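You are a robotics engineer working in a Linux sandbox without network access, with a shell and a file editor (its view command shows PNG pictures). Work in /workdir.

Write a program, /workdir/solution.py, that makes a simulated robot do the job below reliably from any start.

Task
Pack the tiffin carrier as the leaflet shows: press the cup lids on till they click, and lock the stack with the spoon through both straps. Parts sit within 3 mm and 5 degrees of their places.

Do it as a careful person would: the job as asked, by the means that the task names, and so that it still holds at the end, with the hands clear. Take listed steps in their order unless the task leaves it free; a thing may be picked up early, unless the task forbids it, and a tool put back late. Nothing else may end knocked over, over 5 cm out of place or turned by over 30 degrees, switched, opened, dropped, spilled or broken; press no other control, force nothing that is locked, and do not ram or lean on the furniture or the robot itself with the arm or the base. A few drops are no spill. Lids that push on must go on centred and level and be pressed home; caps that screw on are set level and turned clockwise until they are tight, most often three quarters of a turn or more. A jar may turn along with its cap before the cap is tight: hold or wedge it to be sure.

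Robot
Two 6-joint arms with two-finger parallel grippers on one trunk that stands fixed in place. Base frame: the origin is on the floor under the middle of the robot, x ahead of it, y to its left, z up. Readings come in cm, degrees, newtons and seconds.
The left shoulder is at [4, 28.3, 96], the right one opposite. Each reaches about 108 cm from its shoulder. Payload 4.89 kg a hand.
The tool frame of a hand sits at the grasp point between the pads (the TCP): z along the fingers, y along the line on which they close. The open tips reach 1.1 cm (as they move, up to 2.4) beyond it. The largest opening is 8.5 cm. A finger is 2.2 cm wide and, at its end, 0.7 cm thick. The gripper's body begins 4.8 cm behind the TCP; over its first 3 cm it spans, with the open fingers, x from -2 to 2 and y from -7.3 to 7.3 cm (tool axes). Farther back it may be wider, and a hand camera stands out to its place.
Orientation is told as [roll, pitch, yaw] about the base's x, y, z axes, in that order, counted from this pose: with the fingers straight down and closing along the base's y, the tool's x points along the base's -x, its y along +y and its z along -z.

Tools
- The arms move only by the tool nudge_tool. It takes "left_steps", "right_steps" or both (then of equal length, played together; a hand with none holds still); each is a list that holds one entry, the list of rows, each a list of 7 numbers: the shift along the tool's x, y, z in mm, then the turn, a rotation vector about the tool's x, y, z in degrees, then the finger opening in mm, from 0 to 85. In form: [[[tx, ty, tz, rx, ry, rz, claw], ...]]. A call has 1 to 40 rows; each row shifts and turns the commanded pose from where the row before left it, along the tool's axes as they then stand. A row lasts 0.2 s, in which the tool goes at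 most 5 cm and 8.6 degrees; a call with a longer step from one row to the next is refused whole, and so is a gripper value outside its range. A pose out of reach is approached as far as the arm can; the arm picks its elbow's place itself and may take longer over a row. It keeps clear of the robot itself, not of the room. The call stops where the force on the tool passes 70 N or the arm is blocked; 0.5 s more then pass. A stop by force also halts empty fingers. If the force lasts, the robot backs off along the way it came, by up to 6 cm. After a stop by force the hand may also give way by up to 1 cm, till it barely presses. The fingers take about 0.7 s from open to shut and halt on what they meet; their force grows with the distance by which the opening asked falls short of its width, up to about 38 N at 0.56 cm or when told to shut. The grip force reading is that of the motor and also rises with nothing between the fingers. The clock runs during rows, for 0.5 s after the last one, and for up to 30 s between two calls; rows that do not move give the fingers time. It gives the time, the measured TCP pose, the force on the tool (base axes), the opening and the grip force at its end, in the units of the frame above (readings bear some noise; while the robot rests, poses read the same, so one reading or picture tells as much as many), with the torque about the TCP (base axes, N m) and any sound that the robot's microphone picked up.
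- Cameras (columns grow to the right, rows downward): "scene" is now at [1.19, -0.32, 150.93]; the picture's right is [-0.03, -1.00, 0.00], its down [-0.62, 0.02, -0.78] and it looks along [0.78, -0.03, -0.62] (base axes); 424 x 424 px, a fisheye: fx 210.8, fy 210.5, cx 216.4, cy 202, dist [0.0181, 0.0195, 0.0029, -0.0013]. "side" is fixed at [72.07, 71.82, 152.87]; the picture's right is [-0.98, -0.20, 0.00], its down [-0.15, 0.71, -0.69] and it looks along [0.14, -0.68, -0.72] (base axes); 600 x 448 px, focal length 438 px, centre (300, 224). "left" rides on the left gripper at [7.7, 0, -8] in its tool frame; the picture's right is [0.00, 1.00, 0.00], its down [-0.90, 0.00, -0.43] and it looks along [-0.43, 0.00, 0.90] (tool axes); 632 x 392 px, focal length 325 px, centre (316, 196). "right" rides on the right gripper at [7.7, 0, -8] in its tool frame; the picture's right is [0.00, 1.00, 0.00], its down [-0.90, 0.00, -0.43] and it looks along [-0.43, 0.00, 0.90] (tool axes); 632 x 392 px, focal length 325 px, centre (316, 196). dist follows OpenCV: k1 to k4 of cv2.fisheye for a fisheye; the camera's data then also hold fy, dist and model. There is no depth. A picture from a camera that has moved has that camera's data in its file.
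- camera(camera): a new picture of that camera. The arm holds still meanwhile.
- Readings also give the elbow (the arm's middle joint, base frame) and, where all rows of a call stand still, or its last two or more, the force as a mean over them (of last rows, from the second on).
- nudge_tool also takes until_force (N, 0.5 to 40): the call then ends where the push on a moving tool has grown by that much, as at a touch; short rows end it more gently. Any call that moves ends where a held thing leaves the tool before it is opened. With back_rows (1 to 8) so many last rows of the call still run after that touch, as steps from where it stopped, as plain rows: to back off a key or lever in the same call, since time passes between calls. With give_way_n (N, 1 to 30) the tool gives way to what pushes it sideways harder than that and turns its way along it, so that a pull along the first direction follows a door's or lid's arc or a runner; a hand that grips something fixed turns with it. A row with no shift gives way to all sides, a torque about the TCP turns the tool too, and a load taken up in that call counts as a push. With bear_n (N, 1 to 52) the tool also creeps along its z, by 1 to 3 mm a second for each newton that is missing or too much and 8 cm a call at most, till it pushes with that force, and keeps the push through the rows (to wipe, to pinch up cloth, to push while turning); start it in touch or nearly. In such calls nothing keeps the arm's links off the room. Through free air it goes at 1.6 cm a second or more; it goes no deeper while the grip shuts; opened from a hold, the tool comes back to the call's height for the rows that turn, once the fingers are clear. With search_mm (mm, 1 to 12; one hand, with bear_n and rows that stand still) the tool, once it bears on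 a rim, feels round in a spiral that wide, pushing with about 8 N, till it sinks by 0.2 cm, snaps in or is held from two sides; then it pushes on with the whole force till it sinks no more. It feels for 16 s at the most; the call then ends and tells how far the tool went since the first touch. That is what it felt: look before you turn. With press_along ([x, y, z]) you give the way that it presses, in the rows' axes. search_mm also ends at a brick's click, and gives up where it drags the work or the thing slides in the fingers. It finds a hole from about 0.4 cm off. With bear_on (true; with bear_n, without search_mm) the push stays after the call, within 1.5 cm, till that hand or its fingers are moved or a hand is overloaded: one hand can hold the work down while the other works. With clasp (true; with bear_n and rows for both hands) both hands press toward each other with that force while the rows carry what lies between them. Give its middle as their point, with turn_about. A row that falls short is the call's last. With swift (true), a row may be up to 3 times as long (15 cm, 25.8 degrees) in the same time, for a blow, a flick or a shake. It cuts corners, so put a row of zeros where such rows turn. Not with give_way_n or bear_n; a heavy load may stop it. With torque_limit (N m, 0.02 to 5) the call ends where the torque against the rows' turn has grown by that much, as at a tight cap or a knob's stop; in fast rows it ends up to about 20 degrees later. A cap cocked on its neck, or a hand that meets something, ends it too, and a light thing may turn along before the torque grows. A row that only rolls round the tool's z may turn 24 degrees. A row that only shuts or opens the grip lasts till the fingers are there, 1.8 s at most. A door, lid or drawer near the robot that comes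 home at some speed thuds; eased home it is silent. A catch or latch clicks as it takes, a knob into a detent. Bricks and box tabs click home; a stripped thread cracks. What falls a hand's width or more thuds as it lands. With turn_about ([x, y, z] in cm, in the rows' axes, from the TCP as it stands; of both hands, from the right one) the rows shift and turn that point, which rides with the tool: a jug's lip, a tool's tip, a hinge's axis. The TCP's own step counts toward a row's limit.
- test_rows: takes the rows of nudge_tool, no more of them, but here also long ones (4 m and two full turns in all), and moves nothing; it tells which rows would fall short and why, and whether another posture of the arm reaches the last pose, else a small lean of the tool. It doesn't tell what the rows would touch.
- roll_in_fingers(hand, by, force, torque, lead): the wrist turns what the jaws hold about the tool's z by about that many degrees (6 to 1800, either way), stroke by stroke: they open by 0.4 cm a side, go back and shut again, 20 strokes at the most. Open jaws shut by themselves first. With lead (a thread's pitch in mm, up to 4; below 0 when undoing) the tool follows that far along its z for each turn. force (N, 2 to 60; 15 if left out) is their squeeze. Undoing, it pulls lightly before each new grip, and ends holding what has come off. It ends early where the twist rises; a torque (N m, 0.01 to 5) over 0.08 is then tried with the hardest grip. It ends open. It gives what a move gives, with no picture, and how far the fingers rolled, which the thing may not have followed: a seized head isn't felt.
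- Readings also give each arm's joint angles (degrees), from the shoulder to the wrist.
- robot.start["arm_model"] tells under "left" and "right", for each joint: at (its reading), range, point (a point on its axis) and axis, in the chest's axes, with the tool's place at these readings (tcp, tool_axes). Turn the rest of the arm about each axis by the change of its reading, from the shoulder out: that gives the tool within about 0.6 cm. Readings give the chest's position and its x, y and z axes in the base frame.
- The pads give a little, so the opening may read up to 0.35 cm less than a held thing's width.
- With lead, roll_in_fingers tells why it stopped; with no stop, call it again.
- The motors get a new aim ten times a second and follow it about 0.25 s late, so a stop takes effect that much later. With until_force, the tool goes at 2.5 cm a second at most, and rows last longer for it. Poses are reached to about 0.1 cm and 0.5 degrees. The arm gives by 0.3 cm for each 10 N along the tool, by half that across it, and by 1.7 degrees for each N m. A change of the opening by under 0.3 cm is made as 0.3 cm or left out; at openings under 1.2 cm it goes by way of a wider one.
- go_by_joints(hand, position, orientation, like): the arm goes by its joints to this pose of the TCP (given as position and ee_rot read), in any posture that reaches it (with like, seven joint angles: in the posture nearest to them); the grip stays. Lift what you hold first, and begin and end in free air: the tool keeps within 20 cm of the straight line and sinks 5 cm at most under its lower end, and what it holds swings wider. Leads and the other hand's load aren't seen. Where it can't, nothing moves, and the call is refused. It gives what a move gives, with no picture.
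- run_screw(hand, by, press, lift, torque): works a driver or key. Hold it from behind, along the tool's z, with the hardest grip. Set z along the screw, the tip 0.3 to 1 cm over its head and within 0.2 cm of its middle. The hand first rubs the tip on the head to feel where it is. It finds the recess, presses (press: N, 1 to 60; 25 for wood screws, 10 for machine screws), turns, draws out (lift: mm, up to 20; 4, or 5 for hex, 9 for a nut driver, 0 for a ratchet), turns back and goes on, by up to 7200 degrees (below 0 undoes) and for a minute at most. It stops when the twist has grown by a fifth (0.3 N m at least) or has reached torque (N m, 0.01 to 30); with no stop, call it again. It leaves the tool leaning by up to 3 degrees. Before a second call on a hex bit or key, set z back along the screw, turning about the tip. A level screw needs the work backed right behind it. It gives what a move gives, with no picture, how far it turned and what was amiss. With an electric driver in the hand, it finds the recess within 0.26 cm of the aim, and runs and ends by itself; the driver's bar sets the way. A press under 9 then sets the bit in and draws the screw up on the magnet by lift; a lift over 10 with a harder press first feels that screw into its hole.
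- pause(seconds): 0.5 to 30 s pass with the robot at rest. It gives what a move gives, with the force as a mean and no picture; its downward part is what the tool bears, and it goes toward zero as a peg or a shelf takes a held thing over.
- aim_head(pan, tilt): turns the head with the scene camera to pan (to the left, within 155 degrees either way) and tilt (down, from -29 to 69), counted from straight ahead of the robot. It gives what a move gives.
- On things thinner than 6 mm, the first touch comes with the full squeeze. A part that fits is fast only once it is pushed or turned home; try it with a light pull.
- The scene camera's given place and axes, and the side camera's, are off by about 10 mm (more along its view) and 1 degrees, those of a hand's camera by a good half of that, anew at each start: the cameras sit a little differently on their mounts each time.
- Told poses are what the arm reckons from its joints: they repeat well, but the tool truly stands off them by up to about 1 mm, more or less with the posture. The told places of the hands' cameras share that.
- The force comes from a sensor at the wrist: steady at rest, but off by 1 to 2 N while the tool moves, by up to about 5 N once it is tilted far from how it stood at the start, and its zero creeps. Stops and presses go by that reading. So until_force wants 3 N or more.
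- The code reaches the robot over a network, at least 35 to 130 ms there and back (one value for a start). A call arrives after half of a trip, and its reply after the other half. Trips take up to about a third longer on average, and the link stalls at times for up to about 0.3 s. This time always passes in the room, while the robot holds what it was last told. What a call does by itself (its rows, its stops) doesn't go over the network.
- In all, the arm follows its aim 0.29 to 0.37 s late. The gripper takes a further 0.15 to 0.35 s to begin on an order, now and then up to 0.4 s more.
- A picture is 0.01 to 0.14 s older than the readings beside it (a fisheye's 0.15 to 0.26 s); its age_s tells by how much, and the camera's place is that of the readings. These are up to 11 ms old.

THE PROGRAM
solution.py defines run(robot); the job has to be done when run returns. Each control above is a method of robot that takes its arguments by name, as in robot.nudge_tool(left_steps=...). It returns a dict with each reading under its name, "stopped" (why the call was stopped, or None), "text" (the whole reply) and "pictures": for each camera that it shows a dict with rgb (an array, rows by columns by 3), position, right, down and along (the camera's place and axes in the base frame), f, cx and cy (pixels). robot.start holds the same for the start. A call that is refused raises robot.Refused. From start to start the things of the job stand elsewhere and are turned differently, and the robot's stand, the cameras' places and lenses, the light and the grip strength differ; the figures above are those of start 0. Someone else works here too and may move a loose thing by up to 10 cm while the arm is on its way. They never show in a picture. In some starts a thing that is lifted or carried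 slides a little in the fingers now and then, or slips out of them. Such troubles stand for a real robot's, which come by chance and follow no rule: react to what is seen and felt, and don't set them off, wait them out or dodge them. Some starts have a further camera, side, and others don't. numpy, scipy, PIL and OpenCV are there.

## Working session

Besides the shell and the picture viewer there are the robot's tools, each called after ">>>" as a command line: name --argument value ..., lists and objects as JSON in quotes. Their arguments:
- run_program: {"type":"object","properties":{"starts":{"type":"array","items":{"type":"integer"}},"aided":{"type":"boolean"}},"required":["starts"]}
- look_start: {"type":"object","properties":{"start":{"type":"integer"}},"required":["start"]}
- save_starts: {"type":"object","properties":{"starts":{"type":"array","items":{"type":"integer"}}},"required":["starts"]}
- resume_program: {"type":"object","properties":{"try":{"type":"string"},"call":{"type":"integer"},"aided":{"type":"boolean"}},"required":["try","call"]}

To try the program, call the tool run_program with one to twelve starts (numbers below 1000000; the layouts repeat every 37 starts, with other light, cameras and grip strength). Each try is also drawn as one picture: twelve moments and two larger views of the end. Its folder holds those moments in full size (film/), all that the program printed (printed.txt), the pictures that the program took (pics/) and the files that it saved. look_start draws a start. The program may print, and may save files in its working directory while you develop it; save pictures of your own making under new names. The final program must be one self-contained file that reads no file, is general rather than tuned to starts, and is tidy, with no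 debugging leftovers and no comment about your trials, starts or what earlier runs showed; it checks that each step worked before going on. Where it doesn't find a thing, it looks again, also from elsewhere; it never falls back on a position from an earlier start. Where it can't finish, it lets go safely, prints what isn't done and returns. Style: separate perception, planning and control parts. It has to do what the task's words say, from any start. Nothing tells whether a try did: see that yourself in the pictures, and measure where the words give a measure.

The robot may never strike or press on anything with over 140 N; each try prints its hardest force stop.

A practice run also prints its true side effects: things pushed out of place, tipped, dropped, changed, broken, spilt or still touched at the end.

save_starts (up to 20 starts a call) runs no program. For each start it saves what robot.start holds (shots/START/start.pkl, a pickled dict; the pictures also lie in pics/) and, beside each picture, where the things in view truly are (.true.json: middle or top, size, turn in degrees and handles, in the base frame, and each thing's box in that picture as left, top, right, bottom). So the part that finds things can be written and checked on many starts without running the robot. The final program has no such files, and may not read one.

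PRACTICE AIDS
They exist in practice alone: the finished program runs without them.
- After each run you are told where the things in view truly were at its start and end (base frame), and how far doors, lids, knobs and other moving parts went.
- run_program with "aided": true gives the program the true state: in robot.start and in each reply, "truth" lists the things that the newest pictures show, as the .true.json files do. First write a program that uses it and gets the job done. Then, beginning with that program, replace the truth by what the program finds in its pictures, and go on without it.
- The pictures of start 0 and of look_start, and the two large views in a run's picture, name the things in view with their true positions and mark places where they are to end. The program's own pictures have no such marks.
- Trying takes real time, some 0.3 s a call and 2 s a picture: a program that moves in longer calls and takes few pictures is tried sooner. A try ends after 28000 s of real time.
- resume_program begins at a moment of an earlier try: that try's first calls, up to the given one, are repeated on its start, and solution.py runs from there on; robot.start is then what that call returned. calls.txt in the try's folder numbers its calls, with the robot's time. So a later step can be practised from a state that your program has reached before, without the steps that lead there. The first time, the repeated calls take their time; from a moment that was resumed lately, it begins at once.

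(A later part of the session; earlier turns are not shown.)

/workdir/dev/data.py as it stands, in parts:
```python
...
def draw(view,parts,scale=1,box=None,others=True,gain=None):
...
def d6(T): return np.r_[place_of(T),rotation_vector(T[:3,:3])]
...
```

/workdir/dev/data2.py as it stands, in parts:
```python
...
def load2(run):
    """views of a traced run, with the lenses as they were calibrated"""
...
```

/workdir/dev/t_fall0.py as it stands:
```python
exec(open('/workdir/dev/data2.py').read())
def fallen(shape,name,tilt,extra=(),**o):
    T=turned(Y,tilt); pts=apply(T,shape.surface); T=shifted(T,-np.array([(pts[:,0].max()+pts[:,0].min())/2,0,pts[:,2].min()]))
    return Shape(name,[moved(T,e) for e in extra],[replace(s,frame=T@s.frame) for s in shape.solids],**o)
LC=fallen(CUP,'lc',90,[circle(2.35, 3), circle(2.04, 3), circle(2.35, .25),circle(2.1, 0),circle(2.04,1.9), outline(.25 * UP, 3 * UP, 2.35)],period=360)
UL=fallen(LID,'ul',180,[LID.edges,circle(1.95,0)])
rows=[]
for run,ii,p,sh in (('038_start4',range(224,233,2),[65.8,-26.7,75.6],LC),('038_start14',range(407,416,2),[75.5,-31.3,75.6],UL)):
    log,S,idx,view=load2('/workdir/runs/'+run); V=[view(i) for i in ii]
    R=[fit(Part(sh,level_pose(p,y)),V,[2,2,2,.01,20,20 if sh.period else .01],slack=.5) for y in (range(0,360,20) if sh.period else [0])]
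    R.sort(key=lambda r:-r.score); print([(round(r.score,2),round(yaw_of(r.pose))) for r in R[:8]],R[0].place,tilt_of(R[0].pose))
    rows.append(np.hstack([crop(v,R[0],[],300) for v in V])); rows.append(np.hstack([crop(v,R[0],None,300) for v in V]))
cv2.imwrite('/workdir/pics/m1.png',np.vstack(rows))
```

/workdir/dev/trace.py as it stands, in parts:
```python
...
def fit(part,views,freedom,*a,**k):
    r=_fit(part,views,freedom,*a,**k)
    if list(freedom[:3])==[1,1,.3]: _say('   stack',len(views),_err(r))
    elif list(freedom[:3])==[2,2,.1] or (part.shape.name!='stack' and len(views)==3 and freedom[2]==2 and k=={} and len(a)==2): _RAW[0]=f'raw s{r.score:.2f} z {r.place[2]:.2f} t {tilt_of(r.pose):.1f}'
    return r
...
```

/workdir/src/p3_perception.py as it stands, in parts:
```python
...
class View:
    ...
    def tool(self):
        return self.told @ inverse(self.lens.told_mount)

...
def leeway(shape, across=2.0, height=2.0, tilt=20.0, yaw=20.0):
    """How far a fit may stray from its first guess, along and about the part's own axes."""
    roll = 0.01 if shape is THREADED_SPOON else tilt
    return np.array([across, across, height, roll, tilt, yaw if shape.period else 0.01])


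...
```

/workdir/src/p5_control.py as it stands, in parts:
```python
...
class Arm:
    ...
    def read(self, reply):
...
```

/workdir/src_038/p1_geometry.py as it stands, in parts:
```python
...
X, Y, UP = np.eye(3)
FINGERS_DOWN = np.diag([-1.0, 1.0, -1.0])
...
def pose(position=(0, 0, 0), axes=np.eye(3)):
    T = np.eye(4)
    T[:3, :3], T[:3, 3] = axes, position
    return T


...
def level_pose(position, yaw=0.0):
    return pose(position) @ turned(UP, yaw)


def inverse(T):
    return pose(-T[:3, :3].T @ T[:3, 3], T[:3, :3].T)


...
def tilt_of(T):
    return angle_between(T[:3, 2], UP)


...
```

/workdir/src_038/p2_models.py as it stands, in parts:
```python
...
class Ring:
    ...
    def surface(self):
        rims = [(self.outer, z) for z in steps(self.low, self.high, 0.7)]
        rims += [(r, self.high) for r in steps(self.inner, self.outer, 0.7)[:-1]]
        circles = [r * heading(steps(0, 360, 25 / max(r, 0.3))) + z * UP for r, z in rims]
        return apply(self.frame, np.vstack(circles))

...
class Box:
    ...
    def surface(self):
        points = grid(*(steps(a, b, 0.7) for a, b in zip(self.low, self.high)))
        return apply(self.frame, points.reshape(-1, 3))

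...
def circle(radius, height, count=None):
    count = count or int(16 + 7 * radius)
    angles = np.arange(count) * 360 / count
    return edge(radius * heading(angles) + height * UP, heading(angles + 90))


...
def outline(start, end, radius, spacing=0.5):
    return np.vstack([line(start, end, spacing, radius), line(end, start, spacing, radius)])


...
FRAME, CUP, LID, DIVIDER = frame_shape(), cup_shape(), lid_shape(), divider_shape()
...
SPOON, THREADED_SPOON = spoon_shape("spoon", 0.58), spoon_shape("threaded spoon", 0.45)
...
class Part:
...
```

View /workdir/pics/m1.png

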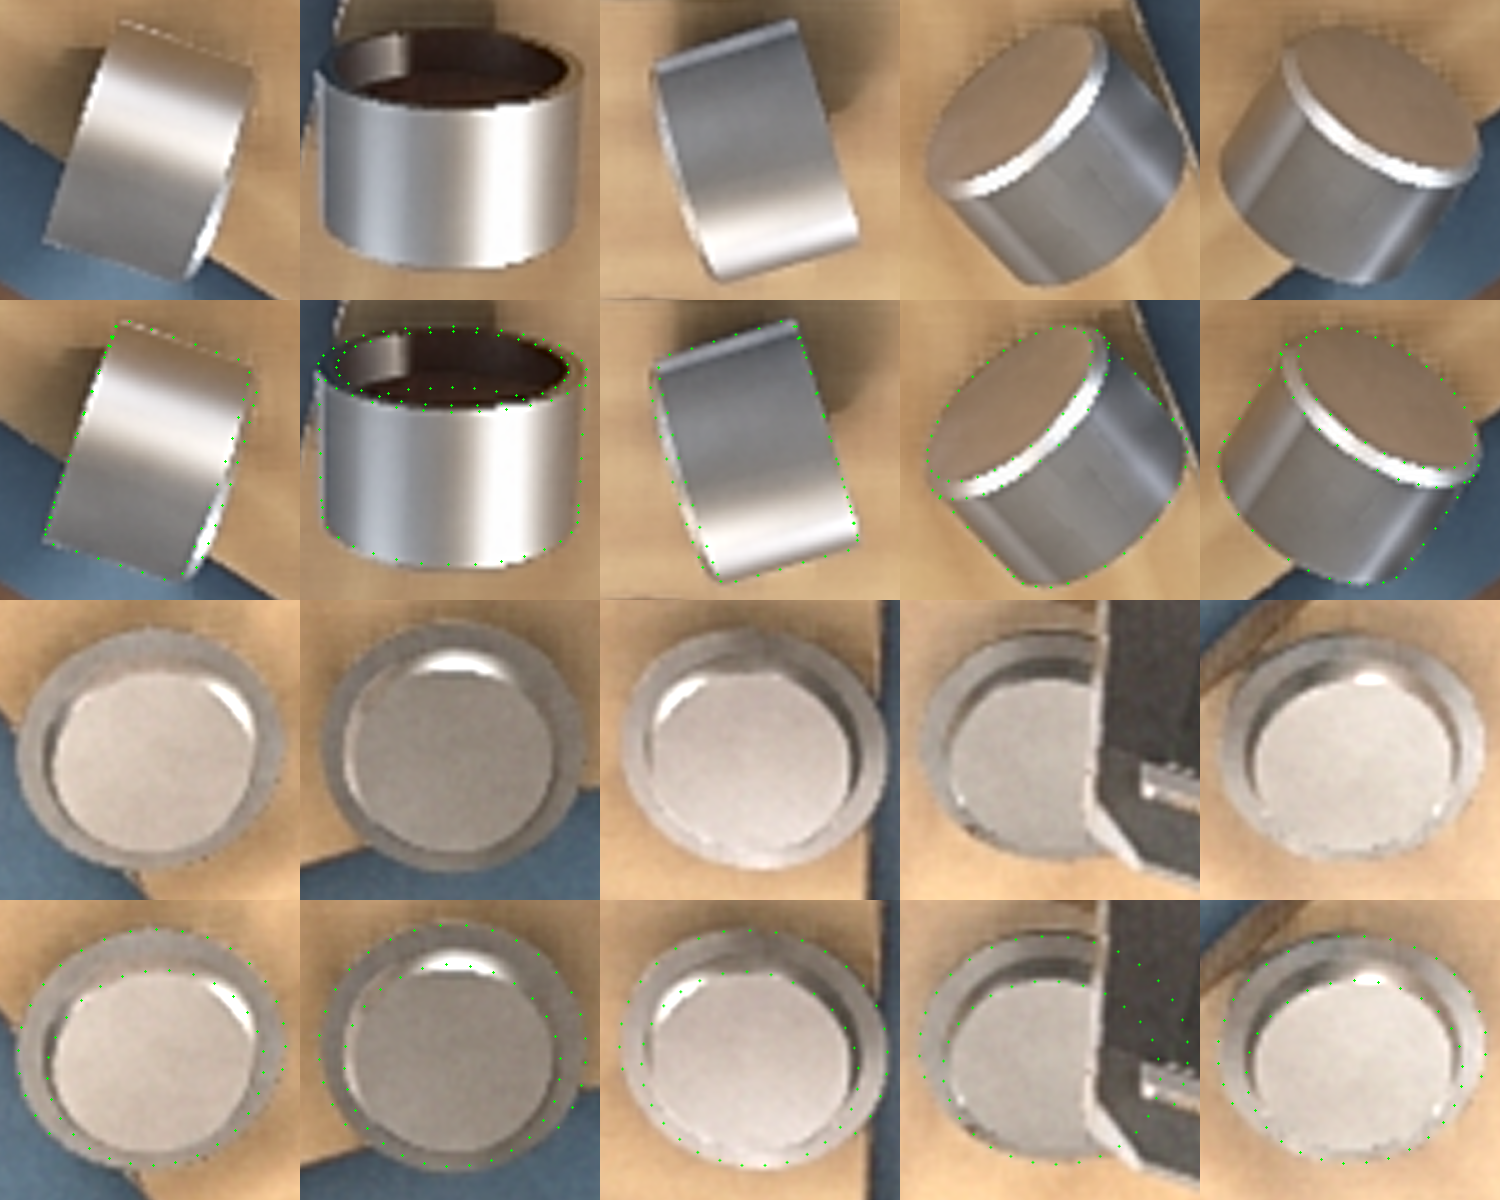

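```bash
cd /workdir; cat > dev/t_fall1.py <<'E'
exec(open('/workdir/dev/t_fall0.py').read().split('LC=')[0])
log,S,idx,view=load2('/workdir/runs/038_start14'); V=[view(i) for i in (407,409,411,415)]
print([t for t in log[409][2]['truth'] if 'lid' in t['name']])
for r0,z0 in [(1.7,0),(1.75,0),(1.8,0),(1.85,0),(1.8,-.1),(1.75,-.1)]:
  for ex in ([],[circle(2.0,.5)]):
    UL=fallen(LID,'ul',180,[circle(2.46,.5),circle(r0,z0),*ex])
    r=fit(Part(UL,level_pose([75.5,-31.3,75.6])),V,[2,2,2,20,20,.01],slack=.5); print(r0,z0,len(ex),round(r.score,2),r.place,round(tilt_of(r.pose),1))
log,S,idx,view=load2('/workdir/runs/038_start4'); V=[view(i) for i in range(224,233,2)]
for r0,z1 in [(2.1,.25),(2.15,.2),(2.05,.3),(2.2,.2)]:
  for ex in ([],[circle(2.04,1.9)],[circle(2.04,1.8)],[circle(2.04,2.0)]):
    LC=fallen(CUP,'lc',90,[circle(2.35, 3), circle(2.04, 3), circle(2.35,z1),circle(r0, 0),*ex, outline(.25 * UP, 3 * UP, 2.35)],period=360)
    print(r0,z1,len(ex),[round(float(fit(Part(LC,level_pose([65.74,-26.52,75.6],y)),V,[2,2,2,.01,20,20],slack=.5).score),2) for y in (107,-73)])
E
OMP_NUM_THREADS=1 python dev/t_fall1.py
```

```text
[{'name': 'relish cup lid', 'centre': [75.5, -31.3, 76.7], 'size': [4.9, 4.9, 2.2], 'yaw': 61.0, 'tilt': 180, 'foot_top_z': [75.6, 77.8]}, {'name': 'relish cup lid', 'centre': [77.8, -16.5, 78.6], 'size': [4.9, 4.9, 2.2], 'yaw': 65.0, 'tilt': 0, 'foot_top_z': [77.5, 79.7]}]
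1.7 0 0 0.55 [ 75.45 -31.22  75.7 ] 0.3
1.7 0 1 0.54 [ 75.45 -31.22  75.71] 0.5
1.75 0 0 0.62 [ 75.44 -31.23  75.69] 0.4
1.75 0 1 0.59 [ 75.45 -31.23  75.7 ] 0.5
1.8 0 0 0.64 [ 75.44 -31.24  75.69] 0.3
1.8 0 1 0.61 [ 75.45 -31.24  75.7 ] 0.4
1.85 0 0 0.61 [ 75.46 -31.23  75.68] 0.7
1.85 0 1 0.58 [ 75.47 -31.23  75.69] 0.3
1.8 -0.1 0 0.62 [ 75.45 -31.23  75.65] 0.2
1.8 -0.1 1 0.59 [ 75.46 -31.23  75.66] 0.1
1.75 -0.1 0 0.6 [ 75.45 -31.23  75.65] 0.3
1.75 -0.1 1 0.58 [ 75.46 -31.23  75.67] 0.4
2.1 0.25 0 [0.6, 0.48]
2.1 0.25 1 [0.59, 0.45]
2.1 0.25 1 [0.6, 0.45]
2.1 0.25 1 [0.59, 0.45]
2.15 0.2 0 [0.61, 0.49]
2.15 0.2 1 [0.6, 0.47]
2.15 0.2 1 [0.61, 0.47]
2.15 0.2 1 [0.6, 0.47]
2.05 0.3 0 [0.56, 0.45]
2.05 0.3 1 [0.55, 0.43]
2.05 0.3 1 [0.55, 0.43]
2.05 0.3 1 [0.55, 0.43]
2.2 0.2 0 [0.61, 0.49]
2.2 0.2 1 [0.6, 0.47]
2.2 0.2 1 [0.6, 0.47]
2.2 0.2 1 [0.59, 0.46]
```

```bash
cd /workdir; grep -n "handle" runs/038_start16/out.txt | cut -c1-170 | head -40; sed -n '/PICK spoon/,$p' runs/038_start22/out.txt | cut -c1-175 | head -24
```

```text
3:    spoon:0.74/0 cup:0.71/0 handle:0.71/0 cup:0.72/0 lid:0.67/0 cup:0.67/0 lid:0.63/0 lid:0.58/0 divider:0.54/0 dumpling:0.71/0 dumpling:0.67/0 dumpling:0.65/0 deep tin
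200:[613] PICK handle [ 87.11 -26.59  76.4 ] right slant 0 merit 1.65 t=824 sim=1374
201:[620]    follow 2 True handle s0.71 tilt 0.0/0 err [-0.01  0.02  0.05] yaw 0.2 raw s0.75 z 76.48 t 0.0
202:[627]    held handle s0.60 tilt 0.3/0 err [-0.03  0.13  0.08] yaw 0.3 moved [-0.03 -0.    0.   -0.   -0.    0.16]
204:[630]    held handle s0.59 tilt 0.2/0 err [-0.01  0.13  0.03] yaw 0.3 moved [ 0.   -0.    0.   -0.   -0.   -0.02]
208:[646]   SEAT handle s0.65 off [ 0.09 -0.01 -0.1 ] tilt 0.1 yaw -4.8 misfit 0.95 true [0.   0.   0.05] 0
210:[646] PICK handle [66.69 -8.4  90.45] right slant 0 merit 1.65 t=846 sim=1435
211:[651]    follow 2 True handle s0.63 tilt 0.1/0 err [-0.01  0.05  0.03] yaw 0.5 raw s0.63 z 90.58 t 0.1
212:[658]    held handle s0.60 tilt 0.1/0 err [0.04 0.12 0.05] yaw 0.2 moved [ 0.1  -0.01  0.    0.    0.    0.02]
214:[661]    held handle s0.61 tilt 0.2/0 err [0.05 0.04 0.07] yaw 0.3 moved [ 0.    0.01 -0.   -0.    0.   -0.11]
217:[666]    held handle s0.60 tilt 0.1/0 err [0.05 0.05 0.02] yaw -0.2 moved [-0.   -0.01 -0.    0.    0.    0.06]
219:[671]    held handle s0.60 tilt 0.4/0 err [0.04 0.12 0.03] yaw 0.3 moved [ 0.01  0.01 -0.   -0.    0.    0.01]
221:[676]    held handle s0.58 tilt 0.1/1 err [ 0.02  0.05 -0.01] yaw -0.3 moved [-0.01 -0.   -0.   -0.    0.    0.06]
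223:[681]    held handle s0.56 tilt 0.1/1 err [0.06 0.01 0.06] yaw 0.1 moved [-0.01  0.   -0.   -0.    0.    0.11]
225:[686]    held handle s0.58 tilt 0.1/0 err [0.05 0.02 0.06] yaw 0.4 moved [ 0.01  0.   -0.   -0.    0.   -0.27]
227:[691]    held handle s0.56 tilt 0.2/1 err [ 0.04  0.05 -0.04] yaw -0.4 moved [ 0.01 -0.01 -0.   -0.    0.    0.31]
229:[696]    held handle s0.54 tilt 0.5/1 err [ 0.    0.08 -0.01] yaw 0.0 moved [-0.02  0.   -0.   -0.   -0.    0.04]
231:[701]    held handle s0.59 tilt 0.1/1 err [-0.03  0.1   0.07] yaw 0.0 moved [ 0.    0.   -0.   -0.   -0.   -0.06]
233:[706]    held handle s0.59 tilt 0.2/0 err [ 0.02  0.06 -0.03] yaw 0.0 moved [-0.03 -0.   -0.01 -0.    0.    0.03]
235:[711]    held handle s0.48 tilt 0.5/0 err [ 0.01  0.37 -0.22] yaw -0.6 moved [-0.27  0.   -0.14 -0.   -0.   -0.1 ]
237:[716]    held handle s0.17 tilt 2.1 at [66.5  -8.24 83.52] moved [ 0.96  0.01 -0.73  0.14 -0.38 -0.35]
240:[728]    follow 3 False handle s0.63 tilt 1.5 at [66.84 -9.69 83.52] raw s0.09 z 83.63 t 1.7
241:[728] look over [66.69 -8.35 90.58] ['handle']
242:[739]    now missing ['handle'] spoon s0.74 tilt 0.0/0 err [ 0.01  0.17 -0.  ] yaw 0.0
243:[739] look over [72.52 -4.66 74.  ] ['handle']
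245:[749]    now missing ['handle'] spoon s0.74 tilt 0.0/0 err [ 0.01  0.17 -0.  ] yaw 0.0
246:[749] look over [ 72.23 -26.65  74.  ] ['handle']
247:[759]    now missing ['handle'] spoon s0.74 tilt 0.0/0 err [ 0.01  0.17 -0.  ] yaw 0.0
248:[759] look over [86.52 -4.83 74.  ] ['handle']
249:[769]    now missing ['handle'] spoon s0.74 tilt 0.0/0 err [ 0.01  0.17 -0.  ] yaw 0.0
250:[769] look over [72.8  17.34 74.  ] ['handle']
251:[782]    now missing ['handle'] spoon s0.74 tilt 0.0/0 err [ 0.01  0.17 -0.  ] yaw 0.0
252:[782] look over [ 86.23 -26.83  74.  ] ['handle']
253:[795]    now missing ['handle'] spoon s0.72 tilt 0.0/0 err [ 0.03  0.14 -0.  ] yaw 0.1
254:[795] look over [86.8  17.16 74.  ] ['handle']
255:[808]    now missing ['handle'] spoon s0.72 tilt 0.0/0 err [ 0.03  0.14 -0.  ] yaw 0.1
256:[808] look over [ 71.98 -46.65  74.  ] ['handle']
257:[821]    now missing ['handle'] spoon s0.72 tilt 0.0/0 err [ 0.03  0.14 -0.  ] yaw 0.1
258:[821] look over [ 85.98 -46.83  74.  ] ['handle']
259:[831]    now missing ['handle'] spoon s0.72 tilt 0.0/0 err [ 0.03  0.14 -0.  ] yaw 0.1
[687] PICK spoon [ 98.37 -35.02  76.78] right slant 23 merit 0.36 t=852 sim=1574
[692]    follow 2 True spoon s0.69 tilt 0.0/0 err [ 0.04 -0.02 -0.  ] yaw -0.0 raw s0.69 z 76.79 t 0.1
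[699]    held spoon s0.53 tilt 3.2/3 err [ 0.   -0.06 -0.41] yaw 0.3 moved [ 0.01  0.05  0.36  0.55  3.08 -0.31]
[701]    held spoon s0.54 tilt 0.4/4 err [ 0.06 -0.06 -0.46] yaw -0.2 moved [ 0.01  0.01 -0.    0.   -0.   -0.09]
[703]    thread hit False short 15.07 [0.02 0.04 0.03] tip [0.06 0.17] F [-1.02 -1.56  1.82]
[704]    thread hit True short 14.96 [ 0.25 -2.24  0.01] tip [0.07 0.15] F [-1.  -2.5  2.1]
[706]    thread hit True short 14.91 [ 0.12 -1.41 -0.  ] tip [0.04 0.35] F [-0.8 -2.1  2.4]
[708]    thread hit True short 14.96 [ 0.19 -1.46 -0.07] tip [ 0.01 -0.07] F [-0.8 -2.1  2.1]
[710]    thread hit True short 14.86 [ 0.17 -1.35 -0.03] tip [-0.01  0.52] F [-1.2 -2.   1.9]
[712]    thread hit True short 14.97 [ 0.15 -1.46  0.02] tip [ 0.   -0.23] F [-0.8 -1.7  1.6]
[714]    thread hit False short 13.45 [ 0.01  0.05 -0.01] tip [0.07 0.77] F [-1.15 -1.29  2.35]
[715]    thread hit False short 10.94 [-0.01  0.01  0.02] tip [-0.09  0.69] F [-1.15 -1.37  2.38]
[716]    thread hit False short 8.42 [ 0.02 -0.03 -0.01] tip [0.07 0.71] F [-1.14 -1.3   2.58]
[717]    thread hit False short 5.89 [-0.05 -0.07  0.07] tip [0.02 0.79] F [-0.49 -1.75  3.6 ]
[718]    thread hit True short 4.01 [ 0.13 -0.74  0.1 ] tip [-0.05  0.85] F [-1.  -1.5  3. ]
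[720]    thread hit True short 4.08 [ 0.1  -1.18  0.01] tip [-0.02  1.05] F [-0.7 -1.1  2.9]
[722]    thread hit True short 4.45 [ 0.13 -1.54 -0.01] tip [-0.04  0.57] F [-0.9 -1.   3.1]
[724]    thread hit True short 3.93 [ 0.05 -1.01  0.06] tip [-0.08  1.18] F [-1.2 -0.7  3.1]
[726]    thread hit True short 4.60 [ 0.25 -1.68 -0.01] tip [0.15 0.36] F [-0.8 -0.8  3.2]
[728]    thread hit True short 3.75 [ 0.04 -0.84  0.08] tip [-0.1   1.45] F [-1.  -0.8  3.5]
[730]    thread hit True short 5.00 [ 0.18 -2.07  0.03] tip [0.04 0.12] F [-1.1 -0.6  3.2]
[732]    thread hit True short 4.14 [ 0.07 -1.23  0.06] tip [0.4  0.86] F [-0.7 -0.5  3.5]
[734]    thread hit True short 3.97 [ 0.15 -1.06  0.07] tip [0.35 1.08] F [-0.7 -1.   3.2]
[736]    thread hit True short 4.42 [ 0.11 -1.51  0.06] tip [0.42 0.64] F [-0.6 -0.9  2.8]
```

```bash
cd /workdir; for r in runs/038_*; do echo $r; sed -n '/PICK spoon/,$p' $r/out.txt | grep -E "PICK|held" | cut -c1-150 | head -8; done 2>/dev/null | grep -v "^runs.*[^0-9]$" | head -70
```

```text
runs/038_start0
[603] PICK spoon [103.26 -29.88  76.8 ] right slant 29 merit 0.05 t=783 sim=1338
[616]    held spoon s0.65 tilt 0.3/0 err [-0.06  0.09 -0.04] yaw 0.0 moved [-0.    0.08 -0.    0.   -0.    0.01]
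[618]    held spoon s0.62 tilt 0.4/1 err [-0.03  0.04 -0.03] yaw -0.1 moved [-0.   -0.   -0.    0.    0.    0.06]
[637] PICK threaded spoon [80.75 -9.25 91.03] right slant 26 merit 1.38 t=837 sim=1444
runs/038_start11
runs/038_start12
[783] PICK spoon [ 96.96 -32.66  76.8 ] right slant 23 merit 0.58 t=955 sim=1721
[795]    held spoon s0.58 tilt 0.1/0 err [0.03 0.1  0.04] yaw -0.3 moved [ 0.02  0.02  0.   -0.   -0.    0.24]
[797]    held spoon s0.73 tilt 0.2/0 err [0.04 0.11 0.04] yaw 0.2 moved [ 0.01  0.    0.   -0.    0.    0.02]
[854] PICK threaded spoon [ 75.05 -10.91  91.71] right slant 26 merit 1.38 t=1072 sim=1941
runs/038_start13
[627] PICK spoon [ 92.6  -31.85  76.8 ] right slant 22 merit 0.80 t=835 sim=1449
[639]    held spoon s0.52 tilt 0.4/0 err [-0.05 -0.11  0.04] yaw 0.5 moved [-0.02  0.06  0.   -0.   -0.   -0.66]
[641]    held spoon s0.63 tilt 0.3/0 err [ 0.04 -0.11 -0.01] yaw -0.4 moved [ 0.   -0.08  0.    0.   -0.    0.93]
[660] PICK threaded spoon [69.83 -6.06 91.02] right slant 26 merit 1.39 t=871 sim=1554
runs/038_start14
runs/038_start15
[608] PICK spoon [ 93.05 -26.45  76.8 ] right slant 22 merit 0.79 t=836 sim=1436
[620]    held spoon s0.41 tilt 0.4/1 err [ 0.13 -0.05 -0.08] yaw -0.1 moved [-0.06 -0.01 -0.    0.   -0.    0.26]
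[622]    held spoon s0.57 tilt 0.2/0 err [ 0.06  0.02 -0.1 ] yaw -0.2 moved [-0.01  0.02 -0.    0.   -0.   -0.35]
[646] PICK threaded spoon [69.58 -3.6  91.05] right slant 26 merit 1.39 t=880 sim=1556
runs/038_start16
runs/038_start18
runs/038_start2
[650] PICK spoon [ 98.26 -25.04  76.67] right slant 24 merit 0.22 t=836 sim=1475
[662]    held spoon s0.53 tilt 0.2/2 err [-0.01  0.08  0.02] yaw 0.1 moved [ 0.04  0.03  0.    0.    0.   -0.41]
[664]    held spoon s0.64 tilt 0.2/2 err [-0.08  0.06  0.02] yaw 0.1 moved [0.01 0.   0.   0.   0.   0.01]
[688] PICK threaded spoon [74.85 -2.1  91.06] right slant 26 merit 1.39 t=882 sim=1592
runs/038_start22
[687] PICK spoon [ 98.37 -35.02  76.78] right slant 23 merit 0.36 t=852 sim=1574
[699]    held spoon s0.53 tilt 3.2/3 err [ 0.   -0.06 -0.41] yaw 0.3 moved [ 0.01  0.05  0.36  0.55  3.08 -0.31]
[701]    held spoon s0.54 tilt 0.4/4 err [ 0.06 -0.06 -0.46] yaw -0.2 moved [ 0.01  0.01 -0.    0.   -0.   -0.09]
runs/038_start36
[610] PICK spoon [ 98.25 -39.93  76.73] right slant 24 merit 0.25 t=790 sim=1327
[619]    REPLY stopped in row 8 (right hand): the held thing left the tool; the commanded pose is now the measured one 
[639] PICK spoon [ 98.48 -39.92  76.8 ] right slant 24 merit 0.37 t=807 sim=1377
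[652]    held spoon s0.67 tilt 0.4/1 err [-0.06  0.01 -0.14] yaw 0.1 moved [ 0.04  0.03  0.    0.    0.   -0.08]
[654]    held spoon s0.68 tilt 0.3/2 err [-0.05 -0.08 -0.07] yaw 0.0 moved [0.01 0.   0.   0.   0.   0.08]
[681] PICK threaded spoon [ 81.69 -11.31  91.  ] right slant 26 merit 1.38 t=856 sim=1503
runs/038_start4
```

```bash
cd /workdir; cat > dev/t_sp22.py <<'E'
exec(open('/workdir/dev/data2.py').read())
log,S,idx,view=load2('/workdir/runs/038_start22')
g=[i for i in range(692,699) if log[i][0]=='nudge_tool' and len(log[i][1]['right_steps'][0])==1][0]
v0=view(692); sp=fit(Part(SPOON,[p for p in v0.truth if p.shape is SPOON][0].pose),[v0,view(max(i for i in idx if i<692))],leeway(SPOON,height=.1,tilt=.7))
r=log[g+1][2]; tool=pose(r['right_position'],Rotation.from_euler('xyz',r['right_ee_rot'],degrees=True).as_matrix()@FINGERS_DOWN)
H=inverse(tool)@sp.pose; print(d6(H), tilt_of(sp.pose))
ims=[]
for i in (699,701):
    v=view(i); print([t for t in log[i][2]['truth'] if 'spoon' in t['name']])
    P=Part(SPOON,v.tool@H); print('nominal',P.place,P.surface[:,2].min(),P.surface[:,2].max(),tilt_of(P.pose))
    piv=pose([3.75,0,.15])
    for name,fr in dict(steady=[.3,.1,.001,.01,.01,3],roll=[.3,.1,.001,5,.01,3],pitch=[.3,.1,.001,5,5,3],all=[.3,.1,.4,5,5,3]).items():
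        q=fit(P,[v],fr,slack=.3,pivot=piv); print(name,round(q.score,2),d6(inverse(P.pose@piv)@q.pose@piv))
    ims.append(draw(v,[P],3,(220,60,420,392)))
cv2.imwrite('/workdir/pics/m1.png',np.hstack(ims))
E
OMP_NUM_THREADS=1 python dev/t_sp22.py
```

```text
[ -3.5   -0.01   3.87 171.97   1.1  -33.8 ] 0.07320370844058965
[{'name': 'locking spoon', 'centre': [83.7, -27.0, 94.2], 'size': [21.5, 3.2, 0.8], 'yaw': -85.0, 'tilt': 3, 'foot_top_z': [93.5, 94.8]}]
nominal [ 83.69 -27.07  94.43] 94.3723299205599 94.78863339367659 0.3188101090375609
steady 0.36 [ 0.06 -0.1  -0.    0.    0.    1.05]
roll 0.37 [ 0.06 -0.1  -0.    1.46  0.    1.04]
pitch 0.4 [-0.14 -0.09  0.    1.92  2.84  0.93]
all 0.37 [-0.09 -0.07 -0.06  1.6   1.48  0.75]
[{'name': 'locking spoon', 'centre': [83.6, -26.9, 91.3], 'size': [21.5, 3.2, 0.8], 'yaw': -84.0, 'tilt': 4, 'foot_top_z': [90.3, 92.3]}]
nominal [ 83.66 -26.99  91.48] 90.91298257950005 92.37997065847783 3.20498409909518
steady 0.44 [ 0.05 -0.02 -0.    0.    0.   -0.23]
roll 0.45 [ 0.05 -0.02 -0.    1.49  0.   -0.24]
pitch 0.44 [-0.09 -0.04  0.    1.53  2.19  0.06]
all 0.52 [-0.04 -0.03 -0.14  1.66 -0.06 -0.17]
```

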